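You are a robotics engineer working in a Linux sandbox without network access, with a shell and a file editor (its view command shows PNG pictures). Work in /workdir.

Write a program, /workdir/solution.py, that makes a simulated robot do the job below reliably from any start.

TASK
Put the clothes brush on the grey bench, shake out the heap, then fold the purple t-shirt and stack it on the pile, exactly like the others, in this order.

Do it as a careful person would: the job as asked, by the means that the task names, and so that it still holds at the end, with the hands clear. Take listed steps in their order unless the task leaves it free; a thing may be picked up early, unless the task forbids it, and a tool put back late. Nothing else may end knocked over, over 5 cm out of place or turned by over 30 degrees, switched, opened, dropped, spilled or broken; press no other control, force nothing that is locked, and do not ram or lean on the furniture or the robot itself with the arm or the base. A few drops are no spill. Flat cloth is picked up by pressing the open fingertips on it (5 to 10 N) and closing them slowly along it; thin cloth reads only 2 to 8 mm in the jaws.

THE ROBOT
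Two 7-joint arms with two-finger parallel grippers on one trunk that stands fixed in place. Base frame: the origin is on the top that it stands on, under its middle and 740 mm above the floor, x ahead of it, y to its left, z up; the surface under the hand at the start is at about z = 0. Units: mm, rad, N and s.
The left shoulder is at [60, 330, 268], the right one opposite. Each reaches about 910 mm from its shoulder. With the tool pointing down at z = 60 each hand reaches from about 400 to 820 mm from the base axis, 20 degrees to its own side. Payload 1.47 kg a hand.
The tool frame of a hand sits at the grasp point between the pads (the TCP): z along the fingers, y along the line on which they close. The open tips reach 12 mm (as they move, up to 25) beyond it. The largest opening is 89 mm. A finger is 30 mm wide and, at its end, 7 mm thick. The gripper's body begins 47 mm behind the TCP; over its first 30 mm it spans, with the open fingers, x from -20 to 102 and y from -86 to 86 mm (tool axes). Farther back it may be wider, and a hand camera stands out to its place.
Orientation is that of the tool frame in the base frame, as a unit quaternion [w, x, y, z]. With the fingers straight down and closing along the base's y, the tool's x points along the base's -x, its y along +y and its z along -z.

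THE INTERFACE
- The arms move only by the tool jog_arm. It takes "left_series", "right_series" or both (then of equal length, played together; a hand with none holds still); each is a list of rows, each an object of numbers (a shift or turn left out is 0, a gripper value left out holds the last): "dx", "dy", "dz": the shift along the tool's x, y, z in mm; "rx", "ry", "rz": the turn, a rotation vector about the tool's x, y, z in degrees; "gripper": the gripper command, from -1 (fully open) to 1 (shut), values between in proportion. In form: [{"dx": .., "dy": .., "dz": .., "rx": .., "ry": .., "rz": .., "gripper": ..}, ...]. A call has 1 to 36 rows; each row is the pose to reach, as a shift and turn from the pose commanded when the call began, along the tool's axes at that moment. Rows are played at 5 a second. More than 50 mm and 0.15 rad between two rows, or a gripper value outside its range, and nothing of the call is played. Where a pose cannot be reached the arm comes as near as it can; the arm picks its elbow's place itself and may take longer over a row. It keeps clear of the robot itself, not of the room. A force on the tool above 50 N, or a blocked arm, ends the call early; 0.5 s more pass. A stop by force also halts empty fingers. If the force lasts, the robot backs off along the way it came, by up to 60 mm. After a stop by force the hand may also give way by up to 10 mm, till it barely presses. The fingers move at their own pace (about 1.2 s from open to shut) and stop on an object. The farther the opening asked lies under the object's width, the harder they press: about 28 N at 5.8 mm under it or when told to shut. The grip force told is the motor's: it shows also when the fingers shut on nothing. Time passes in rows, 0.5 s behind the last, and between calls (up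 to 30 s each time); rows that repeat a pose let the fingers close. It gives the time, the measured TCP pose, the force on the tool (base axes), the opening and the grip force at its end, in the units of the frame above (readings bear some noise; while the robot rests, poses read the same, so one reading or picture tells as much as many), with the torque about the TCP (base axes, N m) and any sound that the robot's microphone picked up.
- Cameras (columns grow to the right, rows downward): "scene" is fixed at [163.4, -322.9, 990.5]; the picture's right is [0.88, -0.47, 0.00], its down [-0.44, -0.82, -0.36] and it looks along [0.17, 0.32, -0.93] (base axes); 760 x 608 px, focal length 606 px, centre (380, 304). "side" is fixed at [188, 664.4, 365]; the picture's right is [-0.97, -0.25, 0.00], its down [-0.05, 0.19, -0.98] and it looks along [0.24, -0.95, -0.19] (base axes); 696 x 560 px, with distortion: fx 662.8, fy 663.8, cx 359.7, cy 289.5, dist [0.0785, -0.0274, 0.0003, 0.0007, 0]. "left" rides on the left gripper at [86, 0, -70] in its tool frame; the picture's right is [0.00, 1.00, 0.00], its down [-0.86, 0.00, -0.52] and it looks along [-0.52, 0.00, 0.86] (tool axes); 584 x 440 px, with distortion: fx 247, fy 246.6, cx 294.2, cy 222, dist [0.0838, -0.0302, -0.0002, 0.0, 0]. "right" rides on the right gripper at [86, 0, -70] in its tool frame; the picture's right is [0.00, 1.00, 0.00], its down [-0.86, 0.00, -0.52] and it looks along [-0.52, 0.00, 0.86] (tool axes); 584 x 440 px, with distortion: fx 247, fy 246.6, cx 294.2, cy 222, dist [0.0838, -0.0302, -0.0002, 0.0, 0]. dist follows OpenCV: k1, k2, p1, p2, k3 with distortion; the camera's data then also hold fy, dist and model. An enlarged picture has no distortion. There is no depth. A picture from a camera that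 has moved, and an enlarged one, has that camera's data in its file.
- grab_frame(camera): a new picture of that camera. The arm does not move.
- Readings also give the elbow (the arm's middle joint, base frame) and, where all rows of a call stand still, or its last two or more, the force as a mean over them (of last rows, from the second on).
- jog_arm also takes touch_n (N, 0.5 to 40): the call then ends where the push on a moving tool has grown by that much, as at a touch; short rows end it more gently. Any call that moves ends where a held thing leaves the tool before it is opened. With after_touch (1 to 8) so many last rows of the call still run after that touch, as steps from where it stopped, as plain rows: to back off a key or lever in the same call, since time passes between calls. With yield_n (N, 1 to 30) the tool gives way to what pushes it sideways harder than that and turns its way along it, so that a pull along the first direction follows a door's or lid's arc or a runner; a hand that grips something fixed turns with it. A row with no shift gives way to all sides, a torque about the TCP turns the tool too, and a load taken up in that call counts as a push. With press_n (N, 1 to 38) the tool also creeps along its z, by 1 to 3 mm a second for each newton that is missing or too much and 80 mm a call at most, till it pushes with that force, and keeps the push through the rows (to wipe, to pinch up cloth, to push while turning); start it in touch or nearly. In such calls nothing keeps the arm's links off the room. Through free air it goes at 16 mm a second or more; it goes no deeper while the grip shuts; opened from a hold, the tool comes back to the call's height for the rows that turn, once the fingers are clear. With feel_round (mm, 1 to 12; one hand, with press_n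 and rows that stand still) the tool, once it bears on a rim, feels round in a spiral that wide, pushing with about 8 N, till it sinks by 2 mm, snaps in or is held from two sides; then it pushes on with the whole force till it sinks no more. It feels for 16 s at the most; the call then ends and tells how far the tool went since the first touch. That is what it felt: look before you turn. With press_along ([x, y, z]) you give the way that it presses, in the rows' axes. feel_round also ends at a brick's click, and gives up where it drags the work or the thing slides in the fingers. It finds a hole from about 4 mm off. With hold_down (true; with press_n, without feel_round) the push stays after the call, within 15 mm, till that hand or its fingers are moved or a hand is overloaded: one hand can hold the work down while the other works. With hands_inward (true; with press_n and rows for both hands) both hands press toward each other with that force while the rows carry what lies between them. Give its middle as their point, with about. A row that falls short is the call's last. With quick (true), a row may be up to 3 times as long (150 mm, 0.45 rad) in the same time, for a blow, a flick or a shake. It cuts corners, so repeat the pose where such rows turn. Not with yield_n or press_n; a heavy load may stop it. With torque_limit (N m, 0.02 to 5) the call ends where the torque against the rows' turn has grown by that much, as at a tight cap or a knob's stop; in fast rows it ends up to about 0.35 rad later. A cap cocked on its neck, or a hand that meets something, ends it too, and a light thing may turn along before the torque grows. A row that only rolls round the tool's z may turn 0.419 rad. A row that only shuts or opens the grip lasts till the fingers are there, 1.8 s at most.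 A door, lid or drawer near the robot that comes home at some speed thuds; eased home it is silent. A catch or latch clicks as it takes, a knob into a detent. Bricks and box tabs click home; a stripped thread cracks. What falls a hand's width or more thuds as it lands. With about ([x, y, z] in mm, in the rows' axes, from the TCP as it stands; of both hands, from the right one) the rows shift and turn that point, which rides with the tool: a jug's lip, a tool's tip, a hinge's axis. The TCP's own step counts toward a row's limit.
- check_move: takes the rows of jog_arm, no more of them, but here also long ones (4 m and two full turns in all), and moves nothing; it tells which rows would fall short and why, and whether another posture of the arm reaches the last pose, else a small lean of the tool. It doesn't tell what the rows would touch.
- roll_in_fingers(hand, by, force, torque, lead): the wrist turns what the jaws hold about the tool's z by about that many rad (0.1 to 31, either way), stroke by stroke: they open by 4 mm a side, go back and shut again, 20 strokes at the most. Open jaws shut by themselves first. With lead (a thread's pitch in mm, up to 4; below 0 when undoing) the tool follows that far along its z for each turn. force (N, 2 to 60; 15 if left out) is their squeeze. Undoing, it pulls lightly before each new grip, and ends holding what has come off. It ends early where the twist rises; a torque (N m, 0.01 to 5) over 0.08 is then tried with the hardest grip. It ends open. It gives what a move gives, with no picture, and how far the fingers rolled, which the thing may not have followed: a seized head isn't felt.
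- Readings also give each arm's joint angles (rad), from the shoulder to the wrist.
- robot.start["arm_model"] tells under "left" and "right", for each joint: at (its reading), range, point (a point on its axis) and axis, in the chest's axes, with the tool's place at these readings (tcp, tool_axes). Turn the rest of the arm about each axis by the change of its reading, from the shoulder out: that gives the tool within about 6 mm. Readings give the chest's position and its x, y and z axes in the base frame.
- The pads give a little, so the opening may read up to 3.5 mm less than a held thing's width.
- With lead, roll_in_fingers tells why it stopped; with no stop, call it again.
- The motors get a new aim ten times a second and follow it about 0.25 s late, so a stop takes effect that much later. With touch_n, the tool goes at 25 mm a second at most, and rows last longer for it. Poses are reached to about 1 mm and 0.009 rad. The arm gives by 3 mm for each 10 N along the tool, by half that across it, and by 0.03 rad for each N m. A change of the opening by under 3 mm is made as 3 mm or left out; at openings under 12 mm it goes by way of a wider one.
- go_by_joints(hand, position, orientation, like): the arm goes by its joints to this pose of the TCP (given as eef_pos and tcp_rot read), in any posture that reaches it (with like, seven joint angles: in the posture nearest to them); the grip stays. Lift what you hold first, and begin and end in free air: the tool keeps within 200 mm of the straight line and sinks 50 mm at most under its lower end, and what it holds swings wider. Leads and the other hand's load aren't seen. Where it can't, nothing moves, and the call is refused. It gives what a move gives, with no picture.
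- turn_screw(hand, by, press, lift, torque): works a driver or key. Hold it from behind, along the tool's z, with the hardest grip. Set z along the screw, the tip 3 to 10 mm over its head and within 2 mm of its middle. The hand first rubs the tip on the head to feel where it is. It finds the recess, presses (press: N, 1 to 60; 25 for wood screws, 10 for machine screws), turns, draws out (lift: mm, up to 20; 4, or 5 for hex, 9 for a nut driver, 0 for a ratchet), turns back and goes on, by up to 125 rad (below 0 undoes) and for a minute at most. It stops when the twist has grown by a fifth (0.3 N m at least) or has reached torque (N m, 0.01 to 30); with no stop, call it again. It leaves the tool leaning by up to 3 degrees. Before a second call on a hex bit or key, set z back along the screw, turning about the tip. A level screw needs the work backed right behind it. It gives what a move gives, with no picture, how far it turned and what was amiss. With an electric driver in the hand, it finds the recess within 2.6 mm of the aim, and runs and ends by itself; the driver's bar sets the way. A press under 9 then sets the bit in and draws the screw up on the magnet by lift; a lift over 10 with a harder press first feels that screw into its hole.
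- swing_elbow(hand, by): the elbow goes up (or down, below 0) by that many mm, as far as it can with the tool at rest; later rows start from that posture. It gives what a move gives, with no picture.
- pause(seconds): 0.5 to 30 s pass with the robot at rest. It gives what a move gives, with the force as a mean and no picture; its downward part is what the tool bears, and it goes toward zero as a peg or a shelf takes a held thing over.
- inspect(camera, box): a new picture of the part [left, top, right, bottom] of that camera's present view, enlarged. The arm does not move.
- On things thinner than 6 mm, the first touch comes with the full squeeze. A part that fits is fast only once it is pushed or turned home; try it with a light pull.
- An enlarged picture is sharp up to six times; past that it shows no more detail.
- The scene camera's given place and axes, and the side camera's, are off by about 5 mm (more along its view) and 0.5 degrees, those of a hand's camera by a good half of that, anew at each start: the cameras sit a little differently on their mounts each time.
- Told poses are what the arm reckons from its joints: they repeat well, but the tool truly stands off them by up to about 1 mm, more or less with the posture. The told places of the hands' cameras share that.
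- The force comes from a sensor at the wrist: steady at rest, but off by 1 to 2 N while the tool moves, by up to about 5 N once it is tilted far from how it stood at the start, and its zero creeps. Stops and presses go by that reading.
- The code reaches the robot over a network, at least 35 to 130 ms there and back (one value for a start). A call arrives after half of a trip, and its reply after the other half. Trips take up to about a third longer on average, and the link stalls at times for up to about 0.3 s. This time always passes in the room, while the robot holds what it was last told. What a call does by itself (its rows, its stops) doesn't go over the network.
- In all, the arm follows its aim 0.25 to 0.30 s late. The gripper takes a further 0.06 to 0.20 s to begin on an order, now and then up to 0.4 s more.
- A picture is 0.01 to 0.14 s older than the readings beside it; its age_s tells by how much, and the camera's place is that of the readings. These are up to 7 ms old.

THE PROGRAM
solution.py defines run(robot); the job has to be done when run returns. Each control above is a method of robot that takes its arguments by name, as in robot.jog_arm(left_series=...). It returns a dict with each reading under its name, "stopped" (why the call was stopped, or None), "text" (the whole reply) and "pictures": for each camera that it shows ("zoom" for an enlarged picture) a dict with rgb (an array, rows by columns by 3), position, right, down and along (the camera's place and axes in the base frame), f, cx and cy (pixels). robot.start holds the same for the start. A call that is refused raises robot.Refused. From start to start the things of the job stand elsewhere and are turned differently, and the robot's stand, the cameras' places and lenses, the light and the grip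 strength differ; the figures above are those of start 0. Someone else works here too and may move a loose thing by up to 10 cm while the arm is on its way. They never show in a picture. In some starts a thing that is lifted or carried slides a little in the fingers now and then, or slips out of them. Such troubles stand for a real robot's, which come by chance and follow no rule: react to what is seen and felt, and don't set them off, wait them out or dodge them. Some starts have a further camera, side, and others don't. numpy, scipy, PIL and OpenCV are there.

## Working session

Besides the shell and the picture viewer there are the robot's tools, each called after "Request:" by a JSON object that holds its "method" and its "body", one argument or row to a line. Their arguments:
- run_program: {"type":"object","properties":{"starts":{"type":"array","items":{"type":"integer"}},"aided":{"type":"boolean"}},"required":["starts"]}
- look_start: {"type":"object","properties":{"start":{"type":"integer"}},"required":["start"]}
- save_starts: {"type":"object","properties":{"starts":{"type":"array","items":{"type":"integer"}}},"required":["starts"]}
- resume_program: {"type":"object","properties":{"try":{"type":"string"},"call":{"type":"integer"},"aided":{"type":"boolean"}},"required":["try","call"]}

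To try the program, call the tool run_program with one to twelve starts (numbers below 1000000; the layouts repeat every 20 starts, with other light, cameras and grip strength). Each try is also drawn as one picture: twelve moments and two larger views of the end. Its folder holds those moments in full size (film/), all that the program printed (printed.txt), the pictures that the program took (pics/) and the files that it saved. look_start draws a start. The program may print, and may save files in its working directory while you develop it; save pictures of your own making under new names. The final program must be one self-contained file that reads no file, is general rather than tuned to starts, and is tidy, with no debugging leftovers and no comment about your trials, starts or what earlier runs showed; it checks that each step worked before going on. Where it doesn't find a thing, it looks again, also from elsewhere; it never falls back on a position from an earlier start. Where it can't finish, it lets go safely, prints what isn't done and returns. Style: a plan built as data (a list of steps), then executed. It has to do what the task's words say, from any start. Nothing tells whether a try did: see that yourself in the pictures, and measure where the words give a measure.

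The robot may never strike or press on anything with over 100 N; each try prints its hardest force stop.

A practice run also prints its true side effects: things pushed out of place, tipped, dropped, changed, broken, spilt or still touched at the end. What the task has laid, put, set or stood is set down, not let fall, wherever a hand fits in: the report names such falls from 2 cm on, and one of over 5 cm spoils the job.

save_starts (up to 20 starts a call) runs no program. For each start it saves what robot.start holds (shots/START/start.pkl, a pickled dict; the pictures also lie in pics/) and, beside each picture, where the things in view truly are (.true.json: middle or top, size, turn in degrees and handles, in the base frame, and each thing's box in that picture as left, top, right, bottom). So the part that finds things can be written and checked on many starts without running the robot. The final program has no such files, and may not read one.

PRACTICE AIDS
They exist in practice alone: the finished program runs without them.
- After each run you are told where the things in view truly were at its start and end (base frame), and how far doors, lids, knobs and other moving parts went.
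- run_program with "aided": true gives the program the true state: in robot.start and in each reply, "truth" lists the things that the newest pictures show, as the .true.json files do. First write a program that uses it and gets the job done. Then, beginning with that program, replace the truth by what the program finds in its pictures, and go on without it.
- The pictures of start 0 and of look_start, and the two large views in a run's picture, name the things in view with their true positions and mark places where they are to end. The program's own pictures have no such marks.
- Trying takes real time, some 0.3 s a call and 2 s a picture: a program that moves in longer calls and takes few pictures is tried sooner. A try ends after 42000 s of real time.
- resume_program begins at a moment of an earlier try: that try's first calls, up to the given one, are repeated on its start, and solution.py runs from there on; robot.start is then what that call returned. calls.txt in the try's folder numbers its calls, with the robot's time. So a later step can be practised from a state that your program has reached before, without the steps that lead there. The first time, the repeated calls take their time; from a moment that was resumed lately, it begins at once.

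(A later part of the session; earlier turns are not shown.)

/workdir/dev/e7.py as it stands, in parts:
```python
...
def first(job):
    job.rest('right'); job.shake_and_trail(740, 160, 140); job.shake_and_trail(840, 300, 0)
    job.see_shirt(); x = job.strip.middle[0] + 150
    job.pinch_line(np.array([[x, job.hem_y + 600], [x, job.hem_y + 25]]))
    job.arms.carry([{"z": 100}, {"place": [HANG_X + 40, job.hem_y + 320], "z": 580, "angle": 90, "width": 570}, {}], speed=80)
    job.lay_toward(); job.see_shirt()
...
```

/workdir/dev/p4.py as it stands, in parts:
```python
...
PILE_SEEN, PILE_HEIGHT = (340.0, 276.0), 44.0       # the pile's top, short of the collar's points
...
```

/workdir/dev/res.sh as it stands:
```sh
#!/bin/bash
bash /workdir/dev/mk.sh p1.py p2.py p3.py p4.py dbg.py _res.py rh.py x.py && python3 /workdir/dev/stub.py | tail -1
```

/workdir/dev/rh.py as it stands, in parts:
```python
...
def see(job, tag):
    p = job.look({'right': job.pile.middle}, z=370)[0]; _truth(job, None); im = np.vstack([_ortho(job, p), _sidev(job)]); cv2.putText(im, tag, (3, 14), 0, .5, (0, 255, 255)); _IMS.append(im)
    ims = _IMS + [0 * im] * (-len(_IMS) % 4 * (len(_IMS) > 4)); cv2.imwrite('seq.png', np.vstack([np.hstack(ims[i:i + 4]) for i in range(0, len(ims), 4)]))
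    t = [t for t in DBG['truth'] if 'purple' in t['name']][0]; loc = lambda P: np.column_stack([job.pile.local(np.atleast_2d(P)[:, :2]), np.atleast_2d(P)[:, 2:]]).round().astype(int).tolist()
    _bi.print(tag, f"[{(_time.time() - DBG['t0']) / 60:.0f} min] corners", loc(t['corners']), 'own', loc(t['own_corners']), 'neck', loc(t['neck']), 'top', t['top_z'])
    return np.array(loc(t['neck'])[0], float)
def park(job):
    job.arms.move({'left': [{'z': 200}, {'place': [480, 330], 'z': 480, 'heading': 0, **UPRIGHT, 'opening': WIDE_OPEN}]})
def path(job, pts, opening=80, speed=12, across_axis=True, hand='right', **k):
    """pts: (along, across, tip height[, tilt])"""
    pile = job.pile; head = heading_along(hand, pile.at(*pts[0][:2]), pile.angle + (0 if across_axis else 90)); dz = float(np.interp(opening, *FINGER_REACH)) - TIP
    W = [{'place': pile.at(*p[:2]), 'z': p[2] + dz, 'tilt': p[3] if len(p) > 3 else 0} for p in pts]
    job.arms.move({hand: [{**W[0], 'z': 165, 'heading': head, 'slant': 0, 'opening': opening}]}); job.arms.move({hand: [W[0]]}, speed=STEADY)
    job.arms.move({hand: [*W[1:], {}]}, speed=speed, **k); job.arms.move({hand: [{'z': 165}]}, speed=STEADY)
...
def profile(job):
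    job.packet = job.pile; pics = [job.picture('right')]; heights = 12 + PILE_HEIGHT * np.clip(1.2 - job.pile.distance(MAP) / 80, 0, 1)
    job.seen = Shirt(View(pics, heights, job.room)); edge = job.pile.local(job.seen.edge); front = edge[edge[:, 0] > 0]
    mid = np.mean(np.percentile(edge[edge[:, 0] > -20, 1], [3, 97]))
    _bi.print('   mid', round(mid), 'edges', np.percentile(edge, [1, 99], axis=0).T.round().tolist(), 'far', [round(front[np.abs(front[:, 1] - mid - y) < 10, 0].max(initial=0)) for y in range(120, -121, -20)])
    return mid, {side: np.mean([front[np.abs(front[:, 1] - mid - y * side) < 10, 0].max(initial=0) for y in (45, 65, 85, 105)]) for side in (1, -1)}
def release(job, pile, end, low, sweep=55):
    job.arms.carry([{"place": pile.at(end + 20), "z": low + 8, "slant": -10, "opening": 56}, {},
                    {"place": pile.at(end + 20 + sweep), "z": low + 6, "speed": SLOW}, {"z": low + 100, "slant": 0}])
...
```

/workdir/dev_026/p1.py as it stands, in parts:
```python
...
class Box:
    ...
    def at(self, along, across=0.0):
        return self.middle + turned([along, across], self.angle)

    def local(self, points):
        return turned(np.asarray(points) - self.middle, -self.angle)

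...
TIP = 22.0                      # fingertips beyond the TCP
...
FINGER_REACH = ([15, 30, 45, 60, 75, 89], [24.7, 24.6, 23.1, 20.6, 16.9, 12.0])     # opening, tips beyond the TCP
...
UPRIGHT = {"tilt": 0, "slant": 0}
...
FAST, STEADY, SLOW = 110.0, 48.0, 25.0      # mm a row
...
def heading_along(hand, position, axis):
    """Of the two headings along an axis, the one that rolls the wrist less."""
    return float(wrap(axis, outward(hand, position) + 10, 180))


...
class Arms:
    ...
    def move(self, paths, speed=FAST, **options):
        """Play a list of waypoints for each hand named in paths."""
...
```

```bash
cd /workdir; cat dev/p3.py; cat dev/replay.py
```

```text
# ---------------------------------------------------------------- the shirt
# Places on the shirt are (down from the back of the neck, out from its middle line).

HALF_PATTERN = np.array([(-5, 0), (-17, 72), (2, 90), (44, 203), (154, 367), (276, 285), (255, 243), (664, 240)], float)
PATTERN = np.vstack([HALF_PATTERN, HALF_PATTERN[:0:-1] * [1, -1]])
LANDMARKS = {                   # where to pinch, the way into the cloth there, and how far off a hold may be
    "hem": ((635, 211), -135, 85), "shoulder": ((66, 190), -22, 85), "sleeve": ((170, 332), -78, 110)}
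FOLD_ENDS = np.array([(49.0, 148.0), (638.0, 150.0)])       # where to pinch for a side fold: shoulder and hem
SLEEVE_GRIPS = np.array([(146, 310), (138, 295), (128, 280), (120, 266), (130, 252), (150, 248)], float)
HEM_GRIPS = np.array([(637, 212), (630, 204), (617, 200), (607, 190)], float)
PRINT = Box(np.array([208.0, 0.0]), (120.0, 220.0), 0.0)
STEP = 8.0                      # between the points of an outline


def along_outline(line, smooth=0.0):
    """Even points along a closed line, and their outward normals."""
    ring = np.vstack([line, line[:1]])
    run = np.concatenate([[0], np.cumsum(length(np.diff(ring, axis=0)))])
    marks = np.arange(0, run[-1], STEP)

    def at(shift):
        return np.column_stack([np.interp(marks + shift, run, axis, period=run[-1]) for axis in ring.T])
    tangent = at(5 + smooth) - at(-5 - smooth)
    winding = np.sign(cv2.contourArea(line.astype(np.float32), True))
    return at(0), turned(tangent / np.maximum(length(tangent), 1e-6)[:, None], -90 * winding)


def depth_map(mask):
    """The distance from a mask's edge: above zero inside it, below zero outside."""
    inside, outside = (cv2.distanceTransform(part.astype(np.uint8), cv2.DIST_L2, 5) for part in (mask, ~mask))
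    return CELL * (inside - outside)


SEAM, SEAM_NORMALS = along_outline(PATTERN)
PATTERN_DEPTH = depth_map(filled(PATTERN))
FABRIC = MAP[::8, ::8][PATTERN_DEPTH[::8, ::8] > 0]
FABRIC_CELL = (8 * CELL) ** 2


@dataclass
class Placement:
    """Where the flat pattern lies; sign is -1 for a part that lies turned over."""
    origin: np.ndarray
    angle: float
    sign: int = 1

    def turn(self, vectors):
        return turned(np.asarray(vectors) * [1, self.sign], self.angle)

    def place(self, points):
        return self.origin + self.turn(points)

    def on_shirt(self, places):
        return turned(np.asarray(places) - self.origin, -self.angle) * [1, self.sign]


@dataclass
class Hold:
    """How the shirt was last laid: the ends of the held line, as it would lie with no slack."""
    ends: np.ndarray
    trail: np.ndarray           # from that line toward the rest of the shirt
    slack: float                # how far short of that line the hands let go

    def depth(self, places):
        return (np.asarray(places) - self.ends[0]) @ self.trail

    def mirrored(self, places):
        return places - 2 * self.depth(places)[..., None] * self.trail

    def flap(self, main):
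        """The placement of what hung on the other side of the line."""
        return Placement(self.mirrored(main.origin), 2 * bearing(self.trail) + 180 - main.angle, -main.sign)


class Shirt:
    """The shirt as a view shows it."""

    def __init__(self, view):
        lines = outlines(closed(opened(view.mask("shirt"), 6), 12))
        if not lines or area(filled(lines[0])) < 6000:
            raise Trouble("the purple t-shirt is not in sight")
        self.view = view
        self.mask = filled(lines[0])
        self.depth = depth_map(self.mask)
        self.points = MAP[::2, ::2][self.mask[::2, ::2]]
        edge, normals = along_outline(lines[0], smooth=4)
        true_edge = ~value_at(grown(~view.seen, 10), edge)
        self.hidden = STEP * np.count_nonzero(~true_edge)
        self.edge, self.normals = edge[true_edge], normals[true_edge]
        self.tree = cKDTree(np.hstack([self.edge, 25 * self.normals]))
        self.print = self.printed()

    def tip(self, toward):
        """The farthest point in a direction, the way into the cloth from there, and the area around it."""
        reach = self.points @ toward
        tip = self.points[reach > reach.max() - 4].mean(axis=0)
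        near = self.points[length(self.points - tip) < 60]
        return tip, bearing(near.mean(axis=0) - tip), len(near) * (2 * CELL) ** 2

    def inside(self, place, depth):
        """The point nearest to a place that lies so deep within the outline."""
        deep = self.points[value_at(self.depth, self.points) >= min(depth, self.depth.max() - 5)]
        return deep[np.argmin(length(deep - place))]

    def folded(self, near_angle):
        """The rectangle round the folded shirt, along the line midway between its sides."""
        box = box_round(self.edge, near_angle)
        local, outward_across = box.local(self.edge), self.normals @ direction(box.angle + 90)
        sides = [local[(side * outward_across > 0.85) & (side * local[:, 1] > box.size[1] / 4)] for side in (1, -1)]
        if min(map(len, sides)) < 12:
            raise Trouble("the folded shirt has no straight sides")
        angle = box.angle + math.degrees(np.mean([np.polyfit(*side.T, 1)[0] for side in sides]))
        low, high = np.percentile(turned(self.edge, -angle), [1, 99], axis=0)
        return Box(turned((low + high) / 2, angle), tuple(high - low), angle)

    def printed(self):
        """The places of the dark print, which is on the front."""
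        light = cv2.GaussianBlur(self.view.light, (0, 0), 1.0)
        around = cv2.morphologyEx(np.where(self.mask, light, -9).astype(np.float32), cv2.MORPH_CLOSE, disc(70))
        blue = cv2.GaussianBlur(self.view.tint[..., 1], (0, 0), 1.5)
        dark = (around - light > 0.27) & (blue < 0.85 * np.median(blue[self.mask]))
        return MAP[opened(dark & (self.depth > 5) & self.view.seen, 18)]

    def gaps(self, placement):
        """How far each point of the pattern's edge is from a like piece of outline, and from which."""
        return self.tree.query(np.hstack([placement.place(SEAM), 25 * placement.turn(SEAM_NORMALS)]))

    def settle(self, placement, weights, scales=(30, 22, 16, 12, 10, 10)):
        """Draw the weighted part of the pattern's edge onto the outline."""
        for scale in scales:
            gap, index = self.gaps(placement)
            weight = weights * np.exp(-(gap / scale) ** 2 / 2)
            points, normals = placement.place(SEAM), self.normals[index]
            centre = np.average(points, axis=0, weights=weights + 1e-9)
            slopes = np.column_stack([normals, (turned(points - centre, 90) * normals).sum(axis=1) / 200])
            errors = ((self.edge[index] - points) * normals).sum(axis=1)
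            shift = np.linalg.solve((slopes.T * weight) @ slopes + np.eye(3), (slopes.T * weight) @ errors)
            angle = math.degrees(shift[2] / 200)
            placement = Placement(centre + shift[:2] + turned(placement.origin - centre, angle),
                                  placement.angle + angle, placement.sign)
        return placement

    def guesses(self, count=48):
        """Placements for which many pieces of the outline vote."""
        found = []
        for angle in range(0, 360, 4):
            outer, inner = np.nonzero(self.normals @ turned(SEAM_NORMALS, angle).T > 0.96)
            origins = self.edge[outer] - turned(SEAM, angle)[inner]
            votes, xs, ys = np.histogram2d(*origins.T, bins=[np.arange(-400, 1200, 12), np.arange(-1200, 1400, 12)])
            votes = cv2.GaussianBlur(votes, (0, 0), 1.0)
            rows, columns = np.nonzero(votes == cv2.dilate(votes, np.ones((7, 7))))
            for peak in np.argsort(-votes[rows, columns])[:4]:
                found.append((votes[rows[peak], columns[peak]], Placement(np.array([xs[rows[peak]], ys[columns[peak]]]) + 6.0, angle)))
        chosen = []
        for _, guess in sorted(found, key=lambda item: -item[0]):
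            if len(chosen) < count and all(length(guess.place(FOLD_ENDS) - other.place(FOLD_ENDS)).max() > 60 for other in chosen):
                chosen.append(guess)
        return chosen


class Fit:
    """The pattern, folded along the line by which it was held, laid over the shirt's outline."""

    def __init__(self, shirt, hold, guess):
        self.shirt, self.hold = shirt, hold
        self.main = shirt.settle(guess, self.flat(guess))
        self.flap = shirt.settle(hold.flap(self.main), self.flat(hold.flap(self.main)), scales=(25, 18, 12, 10))
        self.main, self.flap = sorted((self.main, self.flap), key=lambda part: -np.sum(hold.depth(part.place(FABRIC)) > 0))
        self.held = self.main.on_shirt(hold.ends)
        matched = np.zeros(len(shirt.edge))
        missing, covered = 0.0, np.zeros(len(shirt.points[::16]), bool)
        for part in (self.main, self.flap):
            gap, index = shirt.gaps(part)
            np.maximum.at(matched, index, self.flat(part) * np.exp(-(gap / 9) ** 2 / 2))
            fabric = part.place(FABRIC)
            fabric = fabric[(hold.depth(fabric) > hold.slack + 30) & value_at(shirt.view.seen, fabric)]
            missing += np.clip(-value_at(shirt.depth, fabric) / 25, 0, 1).sum() * FABRIC_CELL
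            covered |= value_at(PATTERN_DEPTH, part.on_shirt(shirt.points[::16])) > -12
        extra = np.count_nonzero(~covered & (hold.depth(shirt.points[::16]) > 2 * hold.slack + 30)) * FABRIC_CELL
        inset = value_at(PATTERN_DEPTH, self.held)
        astray = np.maximum(np.abs(inset - 20) - 35, 0).sum()
        misprinted = np.all([PRINT.distance(part.on_shirt(shirt.print)) > 25 for part in (self.main, self.flap)], axis=0)
        misprinted &= hold.depth(shirt.print) > 2 * hold.slack + 30
        self.score = STEP * matched.sum() - (missing / 2 + extra) / 80 - 3 * astray - area(misprinted) / 10

    @classmethod
    def best(cls, shirt, hold):
        return max((cls(shirt, hold, guess) for guess in shirt.guesses()), key=lambda fit: fit.score)

    def flat(self, part):
        """Which points of the pattern's edge lie clear of the held line in this part."""
        return (self.hold.depth(part.place(SEAM)) > self.hold.slack + 15).astype(float)

    def locate(self, point, spread=130, share=0.55):
        """The placement around a point of the shirt, if the outline bears it out there."""
        part = self.main if self.hold.depth(self.main.place(point)) > 0 else self.flap
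        away = length(SEAM - point)
        local = self.shirt.settle(part, self.flat(part) * np.exp(-(away / spread) ** 2 / 2))
        borne_out = np.mean(self.shirt.gaps(local)[0][away < 80] < 15) > share
        return local if borne_out and value_at(self.shirt.depth, local.place(point)) > 10 else None

    def spots(self):
        """The landmarks that can be pinched: (name, side) -> place, way into the cloth, and doubt."""
        spots = {}
        for (name, (point, inward, tolerance)), side in itertools.product(LANDMARKS.items(), (1, -1)):
            point = np.multiply(point, [1, side])
            off = length(self.held - point)
            if off.min() < tolerance:
                end = self.hold.ends[np.argmin(off)] + self.hold.slack * self.hold.trail
                place = self.shirt.inside(end, 16)
                near = self.shirt.points[length(self.shirt.points - place) < 70]
                spots[name, side] = place, bearing(near.mean(axis=0) - place), off.min() / 100
            elif local := self.locate(point):
                other = self.flap if local.sign == self.main.sign else self.main
                overlap = value_at(PATTERN_DEPTH, other.on_shirt(local.place(point))) > -10
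                around = self.flat(local) * (length(SEAM - point) < 160)
                astray = np.average(self.shirt.gaps(local)[0] > 15, weights=around + 1e-9)
                spots[name, side] = local.place(point), bearing(local.turn(direction(inward * side))), overlap + 3 * astray
        return spots

    def free_side(self):
        """The side of the shirt away from the held line, if that line runs down the other side."""
        side = -np.sign(self.held[:, 1].mean())
        lengthwise = abs(self.hold.trail @ direction(self.main.angle)) < 0.4
        return side if lengthwise and -side * self.held[:, 1].mean() > 90 else None

    def neck(self):
        return self.shirt.settle(self.main, self.flat(self.main) * np.exp(-(length(SEAM) / 60) ** 2 / 2)).origin

    def fold_ends(self):
        """The shoulder and hem ends of the free side's fold line, if the shirt lies spread with its hem to the right."""
        side = self.free_side()
        if not side:
            return None
        points = FOLD_ENDS * [1, side]
        parts = [self.locate(point, spread=170, share=0.42) for point in points]
        if not all(parts):
            return None
        ends = np.array([part.place(point) for part, point in zip(parts, points)])
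        from_neck = (ends[0] - self.neck()) @ self.main.turn([0, side])
        ends[0] += np.clip(FOLD_ENDS[0, 1] - from_neck, -25, 55) * parts[0].turn([0.37, side])
        return ends if -55 < ends[0, 1] - ends[1, 1] - length(points[1] - points[0]) < 40 else None

    def face_up(self):
        return area(PRINT.distance(self.main.on_shirt(self.shirt.print)) < 20) > 450
# cases(run) -> dicts with shirt, hold, room, pile, truth, step, for each FIT of a run (cached Shirt objects)
from load import *
import ast,re,types
def _pics(d):
    T=[float(l.split()[1]) for l in open(d+'/calls.txt') if 'grab_frame' in l]
    fs=sorted((f for f in glob.glob(f'{d}/pics/*.png') if '/000_' not in f),key=lambda f:int(f.split('/')[-1].split('_')[0]))
    return [(t,f) for t,f in zip(T,fs) if 'left' in f or 'right' in f]
def cases(run,starts=None):
    for d in sorted(glob.glob(f'/workdir/runs/{run}_start*')):
        s=int(d.split('start')[-1])
        if starts and s not in starts: continue
        P=_pics(d); room=find_room(View([geo.loadpic(f) for _,f in P[:2]],0.,None)); hold=pile=true=None; last=0; step=lay=''
        links=pickle.load(open(d+'/links.pkl','rb')) if os.path.exists(d+'/links.pkl') else None
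        for l in open(d+'/log.txt'):
            if not l.split() or not l.split()[0][0].isdigit(): continue
            t=float(l.split()[0])
            if '=====' in l: step=l.split('=====')[1].split('real')[0].strip()
            if '> lay_' in l: lay=l.split()[2]
            if '< find (' in l and l.strip().endswith('44.0)'):
                v=ast.literal_eval(l.split('< find ')[1].replace('Box',''))[0]; pile=Box(np.array(v[0]),PACKET,v[2])
            if '> note_hold' in l:
                v=ast.literal_eval(l.split('note_hold ')[1].strip()); tr=np.array([v[2],0.]); sl=v[3] if len(v)>3 else 0.
                hold=Hold(np.array(v[0])-sl*tr+np.outer([1,-1],[0,v[1]/2]),tr,sl); last=t
            if '=====' in l and 'spread' in l: last=max(last,t-.1)
            if 'TRUE {' in l: true=ast.literal_eval(re.sub(r'(\w+):',r'"\1":',l.split('TRUE ')[1]))
            if ' FIT ' in l:
                n=int(l.split()[2]); key=f'/tmp/rp/{run}_{s}_{n}.pkl'; os.makedirs('/tmp/rp',exist_ok=True)
                if not os.path.exists(key):
                    idx=[i for i,(a,f) in enumerate(P) if last<a<t+.6]
                    v=View([{**geo.loadpic(P[i][1]),'links':links[i] if links else ()} for i in idx],5.,room)
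                    v.light,v.tint,v.kind=v.light.astype('f2'),v.tint.astype('f2'),v.kind.astype('u1'); pickle.dump(v.__dict__|{'room':None},open(key,'wb'))
                v=View.__new__(View); v.__dict__=pickle.load(open(key,'rb')); v.room=room; v.light,v.tint=v.light.astype('f4'),v.tint.astype('f4'); last=t+.6
                yield types.SimpleNamespace(s=s,n=n,t=t,view=v,hold=hold,room=room,pile=pile,true=true,step=step,lay=lay)
def job_for(c):
    j=Job.__new__(Job); j.room,j.pile,j.hold,j.corner=c.room,c.pile,c.hold,None
    j.lane=(c.pile.corners()[:,1].max()+10,c.room.left-5); j.hem_y=max(j.lane[0]+22,min(-130,c.room.left-650))
    j.fit=Fit.best(Shirt(c.view),c.hold); return j
def draw(c,j,marks=(),text=''):
    f=j.fit; im=rgb(c.view); im=np.clip(im*1.3,0,255).astype('u1')
    for part,col in ((f.main,(0,255,0)),(f.flap,(255,200,0))):
        for p in to_cells(part.place(SEAM)[f.flat(part)>0]): im[p[1],p[0]]=col
    for p,col in marks: cv2.circle(im,to_cells(p).tolist(),5,col,2)
    a,b=to_cells([130,j.hem_y-130]),to_cells([c.room.back+10,j.hem_y+720]); im=up(im[a[1]:b[1],a[0]:b[0]]); im=np.vstack([im,np.zeros((260-len(im),im.shape[1],3),'u1')])[:,:338].copy()
    cv2.putText(im,f'{c.s}-{c.n} {f.score:.0f} {text}',(2,254),0,.45,(0,255,255)); return im
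```

```bash
cd /workdir; cat > dev/x.py <<'E'

def experiment(job, pile, end, low):
    release(job, pile, end, low); park(job); m = -7
    for hs in ((44, 40, 36), (40, 34, 24)):
        for side in (-1, 1):
            path(job, [(25, m + 62 * side, 44 + hs[0]), (100, m + 72 * side, 44 + hs[1]), (190, m + 100 * side, 44 + hs[2])], opening=56, speed=14); see(job, f'fan {side} {hs}'); profile(job)
            P = pile.local(job.seen.print); _bi.print('   print', P.mean(0).round(), len(P))
E
bash dev/res.sh
```

```text
ok 39.2
/workdir/solution.py:1755: RuntimeWarning: Mean of empty slice.
  P = pile.local(job.seen.print); _bi.print('   print', P.mean(0).round(), len(P))
numpy/_core/_methods.py:136: RuntimeWarning: invalid value encountered in divide
  ret = um.true_divide(
```

Request:
{"method": "resume_program", "body": {
  "try": "017_start68",
  "call": 246,
  "aided": true
}}

```text
start 68: the program ran to its end; ended at 486 s after 34 calls; force stops 0; side effects: none; picture: runs/027_start68/film.png
truly, at the start (base frame, mm): clothes brush middle [381.0, -162.0, 59.0], turned 3.0 degrees; grey bench top [345.0, -3.0, 0.0], turned -90.0 degrees; purple t-shirt middle [336.0, 230.0, 44.0], its own corners (two of the hem, then the upper outer ends) [[243.0, 222.0, 3.0], [347.0, 248.0, 2.0], [256.0, 105.0, 12.0], [268.0, 289.0, 1.0]], the middle of its top edge [446.0, 198.0, 4.0], 12% lying open; laundry tray middle [259.0, 565.0, 25.0], turned 176.0 degrees; folded pink t-shirt middle [420.0, -256.0, 34.0], turned -80.0 degrees; folded grey t-shirt middle [433.0, -241.0, 14.0], turned -83.0 degrees; shirt board middle [426.0, -251.0, 3.0], turned -81.0 degrees
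truly, at the end (base frame, mm): clothes brush middle [577.0, -475.0, 15.0], turned 0.0 degrees; grey bench top [345.0, -3.0, 0.0], turned -90.0 degrees; purple t-shirt middle [406.0, -256.0, 59.0], its own corners (two of the hem, then the upper outer ends) [[488.0, -178.0, 53.0], [525.0, -295.0, 59.0], [460.0, -206.0, 75.0], [454.0, -249.0, 51.0]], the middle of its top edge [590.0, -215.0, 48.0], 29% lying open; folded pink t-shirt middle [420.0, -256.0, 34.0], turned -80.0 degrees; folded grey t-shirt middle [433.0, -241.0, 14.0], turned -83.0 degrees; shirt board middle [426.0, -251.0, 3.0], turned -81.0 degrees
fan -1 (44, 40, 36) [2 min] corners [[-199, 128, 51], [-186, -159, 57], [141, -130, 55], [83, 127, 46]] own [[81, 63, 56], [97, -58, 59], [16, 44, 66], [22, -3, 49]] neck [[83, -14, 74]] top 115.0
   mid -6 edges [[-195.0, 158.0], [-154.0, 136.0]] far [92, 95, 99, 100, 103, 108, 114, 131, 162, 158, 150, 144, 146]
   print [-56.  -5.] 662
fan 1 (44, 40, 36) [3 min] corners [[-199, 128, 51], [-186, -159, 57], [141, -131, 55], [120, 119, 65]] own [[80, 63, 54], [97, -58, 59], [18, 45, 67], [22, -3, 49]] neck [[143, 18, 50]] top 86.0
   mid -6 edges [[-195.0, 162.0], [-153.0, 136.0]] far [131, 130, 127, 133, 140, 144, 148, 153, 166, 158, 150, 145, 145]
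   print [-56.  -4.] 659
fan -1 (40, 34, 24) [4 min] corners [[-199, 128, 51], [-186, -159, 57], [141, -131, 54], [120, 119, 65]] own [[80, 63, 54], [97, -58, 59], [18, 45, 67], [22, -3, 49]] neck [[143, 18, 50]] top 86.0
   mid -6 edges [[-196.0, 162.0], [-154.0, 136.0]] far [132, 130, 127, 133, 140, 144, 147, 154, 165, 160, 151, 145, 145]
   print [-57.  -4.] 653
fan 1 (40, 34, 24) [5 min] corners [[-166, 125, 84], [-143, -145, 88], [155, -125, 47], [184, 125, 52]] own [[83, 65, 53], [99, -57, 59], [51, 43, 75], [37, 1, 51]] neck [[177, 10, 48]] top 112.0
   mid -3 edges [[-176.0, 201.0], [-154.0, 144.0]] far [191, 200, 204, 192, 185, 177, 174, 175, 185, 190, 178, 168, 157]
   print [11. 26.] 477
```

View /workdir/runs/027_start68/seq.png

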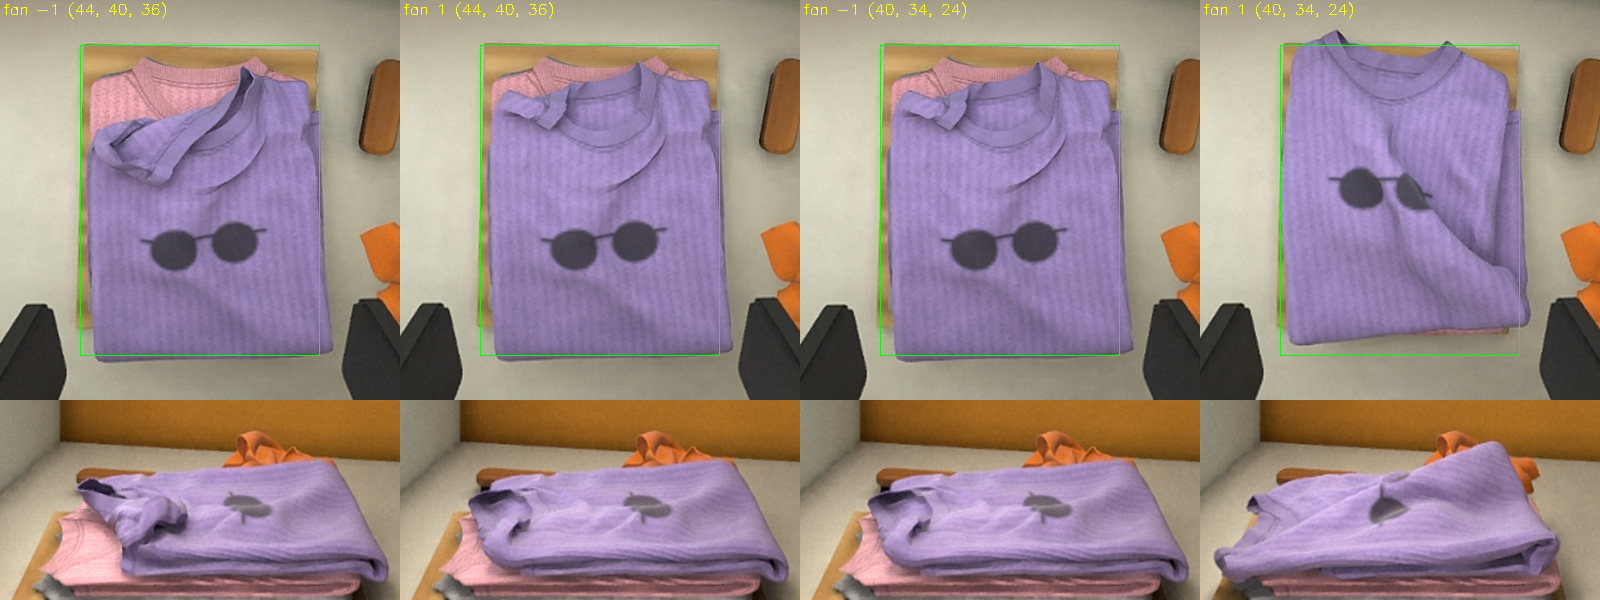

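```bash
cd /workdir; grep jog runs/027_start68/log.txt | sed -e 's/ e\[.*//' | cut -c1-150
```

```text
 443.3   jog 11 {}  | l [515, -125, 170, 93, 0] gap 55.7 g0.1 F[-0.1, 0.0, -0.1]
 445.6   jog 8 {quick: True}  | l [482, 332, 480, 0, 26] gap 88.8 g0.1 F[0.2, -0.1, -0.3]
 447.5   jog 6 {quick: True}  | r [455, -321, 165, 10, 0] gap 56.3 g0.0 F[0.1, 0.7, -0.1]
 448.5   jog 2 {}  | r [455, -321, 88, 10, 0] gap 56.3 g0.1 F[-0.5, 0.8, -0.4]
 451.9   jog 14 {}  | r [624, -328, 80, 10, 12] gap 56.3 g0.1 F[0.0, 0.4, -0.3]
 453.1   jog 3 {}  | r [624, -328, 165, 10, 12] gap 56.3 g0.0 F[-0.1, 0.4, -0.4]
 454.9   jog 6 {quick: True}  | r [393, -263, 369, 12, 22] gap 88.8 g0.1 F[-0.7, 0.3, 0.4]
 456.7   jog 3 {quick: True}  | r [431, -197, 165, 11, -1] gap 55.7 g0.0 F[0.4, 0.9, -1.0]
 457.6   jog 2 {}  | r [433, -198, 89, 11, 0] gap 55.7 g0.1 F[-0.1, 0.6, -0.7]
 461.1   jog 14 {}  | r [587, -132, 79, 11, 0] gap 55.7 g0.0 F[0.0, 0.5, -0.5]
 462.2   jog 2 {}  | r [587, -132, 165, 11, 0] gap 55.7 g0.0 F[0.0, 0.6, -0.5]
 464.4   jog 4 {quick: True}  | r [396, -262, 369, 11, 22] gap 88.8 g0.2 F[-0.5, -0.1, 0.0]
 466.2   jog 3 {quick: True}  | r [454, -321, 166, 10, 0] gap 56.3 g0.1 F[-0.1, 0.1, -0.3]
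 468.0   jog 2 {}  | r [454, -321, 83, 10, 0] gap 56.3 g0.1 F[0.1, 0.6, -0.8]
 471.5   jog 14 {}  | r [624, -328, 67, 10, 12] gap 56.3 g0.0 F[-0.3, 0.2, -0.2]
 472.7   jog 3 {}  | r [624, -328, 165, 10, 12] gap 56.3 g0.1 F[-0.3, 0.6, -0.2]
 475.2   jog 6 {quick: True}  | r [394, -262, 370, 12, 22] gap 88.8 g0.0 F[-0.8, -0.1, -0.3]
 477.0   jog 3 {quick: True}  | r [432, -197, 166, 11, 0] gap 56.3 g0.0 F[0.2, 0.9, -0.1]
 478.7   jog 2 {}  | r [433, -199, 82, 11, 0] gap 56.3 g0.1 F[-0.1, 0.5, -0.6]
 482.1   jog 14 {}  | r [587, -132, 67, 11, 0] gap 56.3 g0.0 F[-0.7, 0.1, -0.7]
 484.1   jog 3 {}  | r [587, -131, 164, 11, 0] gap 56.3 g0.2 F[0.2, 0.7, -0.9]
 485.5   jog 4 {quick: True}  | r [393, -262, 371, 11, 22] gap 88.8 g0.0 F[-0.2, 0.6, -0.2]
```

```bash
cd /workdir
cat >> dev/rh.py <<'E'
def marks(job):
    profile(job); P = job.pile.local(job.seen.print); c = P.mean(0); v = np.linalg.eigh(np.cov(P.T))[1][:, 1]; slope = v[0] / v[1]
    e = job.pile.local(job.seen.edge); mid = np.mean(np.percentile(e[e[:, 0] > -20, 1], [3, 97]))
    near = [round(e[np.abs(e[:, 1] - mid - y) < 12, 0].min(initial=0)) for y in (110, 0, -110)]
    _bi.print('   print', c.round(), len(P), 'slope', round(slope, 3), 'near', near); return c[0] + 216, mid, slope
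def fan(job, collar, mid, side, way, opening=56, yaw=20, speed=14):
    pile = job.pile; base = PILE_HEIGHT + np.interp(opening, *FINGER_REACH) - TIP
    first, *rest = ({"place": pile.at(collar + a, mid + side * o), "z": base + h} for a, o, h in way)
    heading = heading_along("right", first["place"], pile.angle + side * yaw)
    job.arms.move({"right": [{**first, "z": base + 110, "heading": heading, **UPRIGHT, "opening": opening}]})
    job.arms.move({"right": [first, {}, *({**p, "speed": speed} for p in rest), {"z": base + 110}]}, speed=STEADY)
def draw(job, a, across, d, side, opening=40, force=3, yaw=20):
    pile = job.pile; heading = heading_along('right', pile.at(a, across), pile.angle + side * yaw)
    job.arms.move({"right": [{"place": pile.at(a, across), "z": PILE_HEIGHT + 110, "heading": heading, **UPRIGHT, "opening": opening}]})
    job.arms.move({"right": [{"z": PILE_HEIGHT + 16}]}, speed=STEADY)
    job.arms.move({"right": [*[{}] * 4, {"place": pile.at(a + d, across)}, {}]}, speed=8, press_n=force)
    job.arms.move({"right": [{"z": PILE_HEIGHT + 110}]}, speed=STEADY)
E
cat > dev/x.py <<'E'

def experiment(job, pile, end, low):
    release(job, pile, end, low); park(job); see(job, 'laid'); c, m, _ = marks(job)
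    for side in (-1, 1):
        fan(job, c, m, side, ((-135, 62, 36), (-70, 74, 28), (-28, 92, 22))); see(job, f'fan {side}'); c, m, _ = marks(job)
    for side in (1, -1):
        draw(job, c - 45, m + side * 95, 35, side); see(job, f'draw {side} 35'); marks(job)
    draw(job, -110, m, -30, 0, opening=80); see(job, f'back 30'); marks(job)
E
bash dev/res.sh 2>/dev/null
```

```text
   print [nan nan] 0 slope nan near [-63, -126, -48]
```

Request:
{"method": "resume_program", "body": {
  "try": "017_start68",
  "call": 246,
  "aided": true
}}

```text
start 68: the program ran to its end; ended at 491 s after 43 calls; force stops 0; side effects: none; picture: runs/028_start68/film.png
truly, at the start (base frame, mm): clothes brush middle [381.0, -162.0, 59.0], turned 3.0 degrees; grey bench top [345.0, -3.0, 0.0], turned -90.0 degrees; purple t-shirt middle [336.0, 230.0, 44.0], its own corners (two of the hem, then the upper outer ends) [[243.0, 222.0, 3.0], [347.0, 248.0, 2.0], [256.0, 105.0, 12.0], [268.0, 289.0, 1.0]], the middle of its top edge [446.0, 198.0, 4.0], 12% lying open; laundry tray middle [259.0, 565.0, 25.0], turned 176.0 degrees; folded pink t-shirt middle [420.0, -256.0, 34.0], turned -80.0 degrees; folded grey t-shirt middle [433.0, -241.0, 14.0], turned -83.0 degrees; shirt board middle [426.0, -251.0, 3.0], turned -81.0 degrees
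truly, at the end (base frame, mm): clothes brush middle [577.0, -475.0, 15.0], turned 0.0 degrees; grey bench top [345.0, -3.0, 0.0], turned -90.0 degrees; purple t-shirt middle [389.0, -268.0, 56.0], its own corners (two of the hem, then the upper outer ends) [[488.0, -181.0, 52.0], [526.0, -298.0, 58.0], [436.0, -208.0, 70.0], [442.0, -255.0, 49.0]], the middle of its top edge [570.0, -234.0, 46.0], 29% lying open; folded pink t-shirt middle [420.0, -256.0, 34.0], turned -80.0 degrees; folded grey t-shirt middle [433.0, -241.0, 14.0], turned -83.0 degrees; shirt board middle [426.0, -251.0, 3.0], turned -81.0 degrees
laid [1 min] corners [[-199, 128, 51], [-186, -159, 57], [106, -147, 58], [84, 127, 46]] own [[82, 63, 57], [95, -58, 62], [16, 44, 65], [22, -3, 49]] neck [[20, -4, 74]] top 110.0
   mid -7 edges [[-195.0, 114.0], [-153.0, 135.0]] far [90, 94, 96, 95, 88, 85, 89, 93, 105, 115, 114, 112, 110]
   print [-56.  -4.] 634 slope -0.132 near [-197, -193, -190]
fan -1 [2 min] corners [[-199, 128, 51], [-186, -159, 57], [142, -129, 55], [83, 128, 47]] own [[82, 63, 54], [98, -57, 58], [17, 44, 66], [22, -3, 49]] neck [[77, -22, 69]] top 113.0
   mid -6 edges [[-195.0, 156.0], [-154.0, 136.0]] far [95, 98, 101, 101, 101, 104, 110, 114, 149, 158, 151, 146, 145]
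   print [-55.  -6.] 637 slope -0.14 near [-195, -192, -189]
fan 1 [3 min] corners [[-198, 127, 53], [-186, -159, 57], [142, -130, 54], [148, 104, 62]] own [[81, 62, 54], [98, -57, 59], [18, 44, 67], [22, -3, 49]] neck [[143, 3, 46]] top 83.0
   mid -6 edges [[-195.0, 158.0], [-152.0, 137.0]] far [148, 152, 154, 156, 148, 145, 142, 143, 158, 159, 153, 145, 145]
   print [-54.  -5.] 671 slope -0.077 near [-196, -192, -190]
draw 1 35 [4 min] corners [[-192, 127, 55], [-171, -152, 82], [141, -135, 47], [168, 110, 47]] own [[84, 63, 53], [98, -58, 59], [30, 45, 70], [24, -2, 50]] neck [[153, -8, 46]] top 95.0
   mid -7 edges [[-191.0, 182.0], [-153.0, 136.0]] far [167, 172, 183, 186, 167, 158, 155, 151, 161, 168, 163, 152, 146]
   print [-36.   2.] 645 slope 0.035 near [-192, -186, -180]
draw -1 35 [6 min] corners [[-192, 127, 55], [-173, -156, 73], [162, -123, 45], [168, 110, 47]] own [[84, 63, 53], [99, -58, 58], [30, 45, 70], [24, -2, 50]] neck [[154, -7, 46]] top 84.0
   mid -6 edges [[-191.0, 182.0], [-155.0, 137.0]] far [167, 172, 184, 185, 170, 161, 155, 152, 176, 179, 177, 172, 163]
   print [-29.  -5.] 677 slope -0.074 near [-192, -186, -179]
back 30 [7 min] corners [[-195, 127, 49], [-179, -159, 62], [147, -138, 45], [160, 102, 62]] own [[83, 62, 52], [99, -60, 58], [27, 45, 70], [24, -2, 49]] neck [[154, -5, 46]] top 81.0
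   mid -6 edges [[-194.0, 174.0], [-155.0, 137.0]] far [157, 162, 173, 178, 162, 159, 155, 152, 168, 172, 164, 157, 152]
   print [-45.  -9.] 628 slope -0.05 near [-193, -194, -185]
```

View /workdir/runs/028_start68/seq.png

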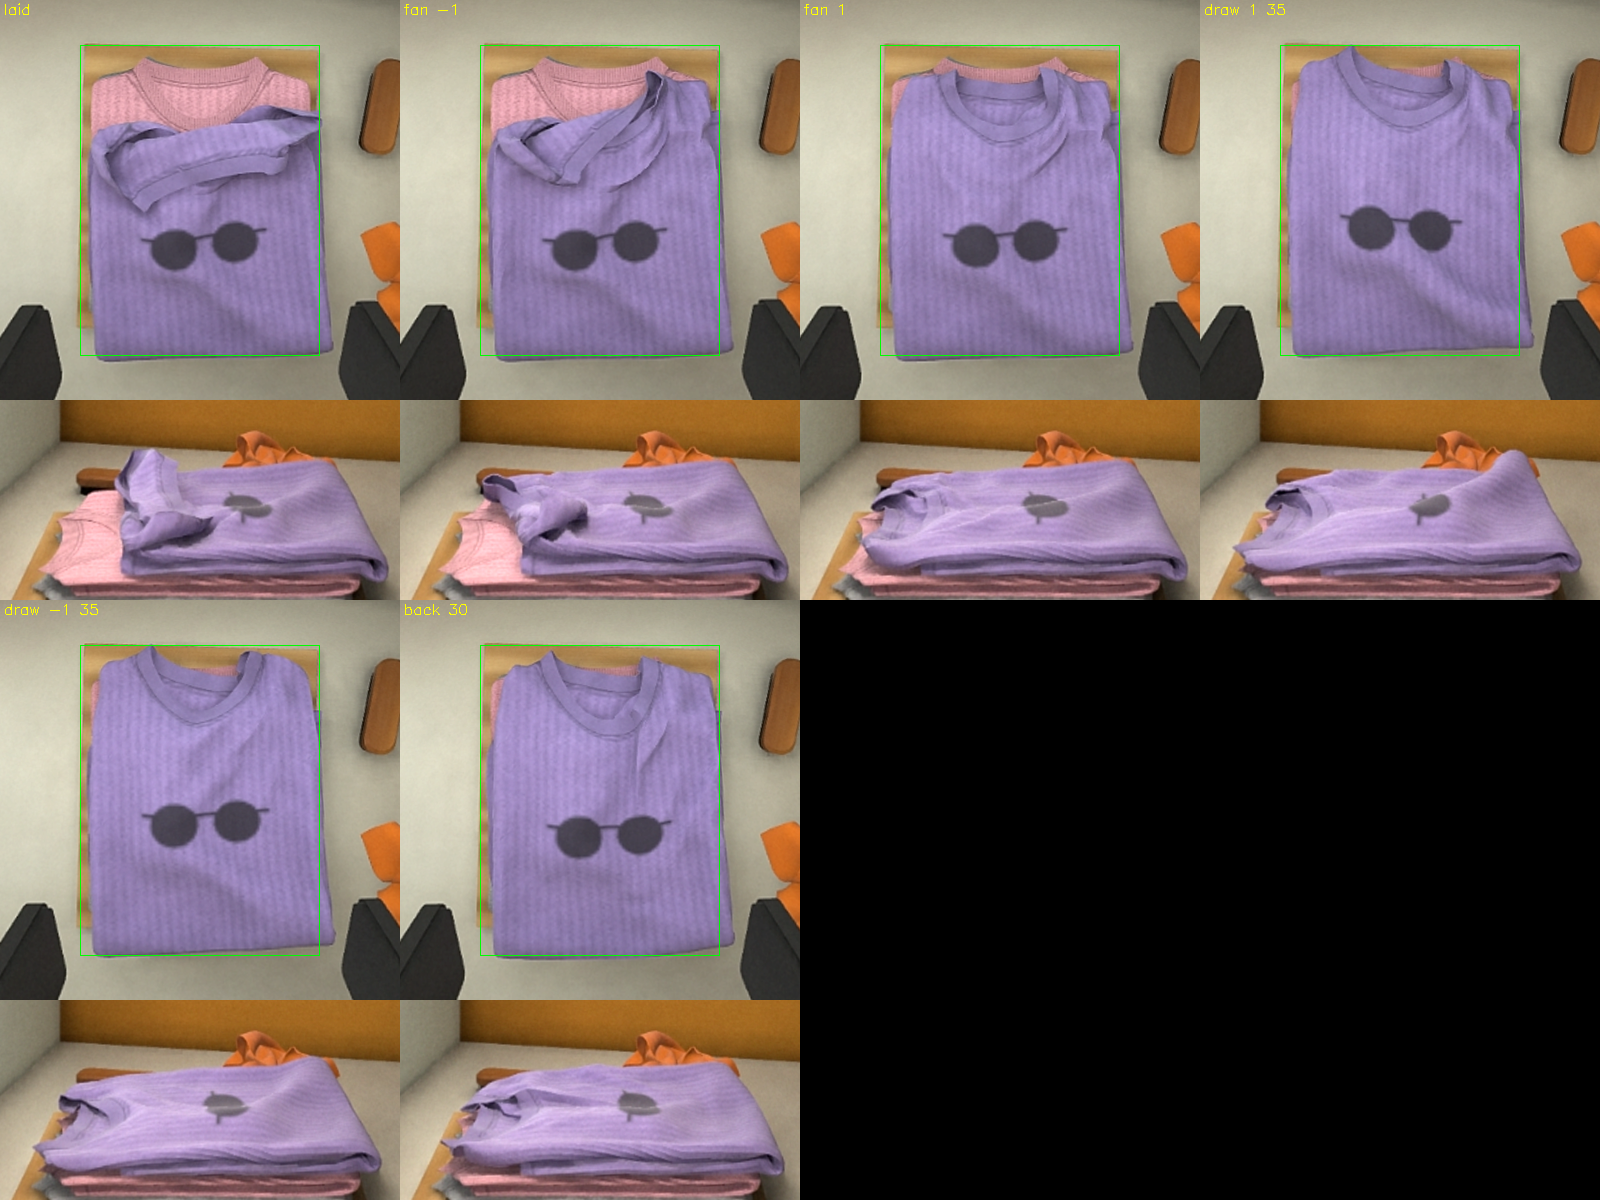

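```bash
cd /workdir; python3 - <<'E'
import json,glob
for s in (0,1,2,8):
    f=sorted(glob.glob(f'shots/{s}/pics/*scene*.true.json'))
    if not f: print(s,'none'); continue
    d=json.load(open(f[0])); d=d if isinstance(d,list) else d.get('things',d)
    for t in d:
        if 'shirt' in t['name']: print(s,{k:v for k,v in t.items() if k!='box'})
E
grep TRUE runs/028_start68/log.txt | tail -4
```

```text
0 {'name': 'purple t-shirt', 'centre': [337.0, -20.0, 44.0], 'corners': [[247.0, 51.0, 3.0], [271.0, -165.0, 7.0], [445.0, -91.0, 10.0], [400.0, 55.0, 62.0]], 'top_z': 144.0, 'own_corners': [[243.0, -28.0, 3.0], [347.0, -2.0, 2.0], [256.0, -145.0, 12.0], [268.0, 39.0, 1.0]], 'lies_open': 0.12, 'neck': [446.0, -52.0, 4.0]}
0 {'name': 'folded pink t-shirt', 'centre': [363.0, -523.0, 34.0], 'size': [286.0, 372.0, 20.0], 'yaw': -92.0, 'tilt': 0, 'foot_top_z': [25.0, 44.0]}
0 {'name': 'folded grey t-shirt', 'centre': [379.0, -522.0, 14.0], 'size': [286.0, 372.0, 20.0], 'yaw': -95.0, 'tilt': 0, 'foot_top_z': [1.0, 27.0]}
0 {'name': 'shirt board', 'centre': [369.0, -519.0, 3.0], 'size': [320.0, 390.0, 5.0], 'yaw': -93.0, 'tilt': 0, 'foot_top_z': [0.0, 5.0]}
1 {'name': 'purple t-shirt', 'centre': [353.0, -65.0, 44.0], 'corners': [[245.0, 6.0, 10.0], [290.0, -141.0, 62.0], [443.0, -136.0, 3.0], [419.0, 79.0, 7.0]], 'top_z': 144.0, 'own_corners': [[447.0, -58.0, 3.0], [343.0, -84.0, 2.0], [434.0, 59.0, 12.0], [422.0, -125.0, 1.0]], 'lies_open': 0.12, 'neck': [244.0, -34.0, 4.0]}
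1 {'name': 'folded pink t-shirt', 'centre': [409.0, -484.0, 34.0], 'size': [286.0, 372.0, 20.0], 'yaw': -94.0, 'tilt': 0, 'foot_top_z': [25.0, 44.0]}
1 {'name': 'folded grey t-shirt', 'centre': [426.0, -486.0, 14.0], 'size': [286.0, 372.0, 20.0], 'yaw': -97.0, 'tilt': 0, 'foot_top_z': [1.0, 27.0]}
1 {'name': 'shirt board', 'centre': [416.0, -480.0, 3.0], 'size': [320.0, 390.0, 5.0], 'yaw': -95.0, 'tilt': 0, 'foot_top_z': [0.0, 5.0]}
2 {'name': 'purple t-shirt', 'centre': [353.0, -15.0, 44.0], 'corners': [[245.0, 56.0, 10.0], [290.0, -91.0, 62.0], [443.0, -86.0, 3.0], [419.0, 129.0, 7.0]], 'top_z': 144.0, 'own_corners': [[447.0, -8.0, 3.0], [343.0, -34.0, 2.0], [434.0, 109.0, 12.0], [422.0, -75.0, 1.0]], 'lies_open': 0.12, 'neck': [244.0, 16.0, 4.0]}
2 {'name': 'folded pink t-shirt', 'centre': [412.0, -468.0, 34.0], 'size': [286.0, 372.0, 20.0], 'yaw': -73.0, 'tilt': 0, 'foot_top_z': [25.0, 44.0]}
2 {'name': 'folded grey t-shirt', 'centre': [423.0, -459.0, 14.0], 'size': [286.0, 372.0, 20.0], 'yaw': -76.0, 'tilt': 0, 'foot_top_z': [1.0, 27.0]}
2 {'name': 'shirt board', 'centre': [417.0, -462.0, 3.0], 'size': [320.0, 390.0, 5.0], 'yaw': -74.0, 'tilt': 0, 'foot_top_z': [0.0, 5.0]}
8 {'name': 'purple t-shirt', 'centre': [336.0, 230.0, 44.0], 'corners': [[247.0, 301.0, 3.0], [271.0, 85.0, 7.0], [445.0, 159.0, 10.0], [400.0, 305.0, 62.0]], 'top_z': 144.0, 'own_corners': [[243.0, 222.0, 3.0], [347.0, 248.0, 2.0], [256.0, 105.0, 12.0], [268.0, 289.0, 1.0]], 'lies_open': 0.12, 'neck': [446.0, 198.0, 4.0]}
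8 {'name': 'folded pink t-shirt', 'centre': [420.0, -256.0, 34.0], 'size': [286.0, 372.0, 20.0], 'yaw': -80.0, 'tilt': 0, 'foot_top_z': [25.0, 44.0]}
8 {'name': 'folded grey t-shirt', 'centre': [433.0, -241.0, 14.0], 'size': [286.0, 372.0, 20.0], 'yaw': -83.0, 'tilt': 0, 'foot_top_z': [1.0, 27.0]}
8 {'name': 'shirt board', 'centre': [426.0, -251.0, 3.0], 'size': [320.0, 390.0, 5.0], 'yaw': -81.0, 'tilt': 0, 'foot_top_z': [0.0, 5.0]}
 481.9 TRUE {centre: [-26.0, -4.0], corners: [[-192.0, 127.0], [-173.0, -156.0], [162.0, -123.0], [168.0, 110.0]], top_z: 84.0, own_corners: [[84.0, 63.0], [99.0, -58.0], [30.0, 45.0], [24.0, -2.0]], lies_open: 0.3, neck: [154.0, -7.0]}
 481.9 TRUE pink [2.4, 0.8] -0.5
 490.3 TRUE {centre: [-30.0, -5.0], corners: [[-195.0, 127.0], [-179.0, -159.0], [147.0, -138.0], [160.0, 102.0]], top_z: 81.0, own_corners: [[83.0, 62.0], [99.0, -60.0], [27.0, 45.0], [24.0, -2.0]], lies_open: 0.3, neck: [154.0, -5.0]}
 490.3 TRUE pink [2.4, 0.8] -0.5
```

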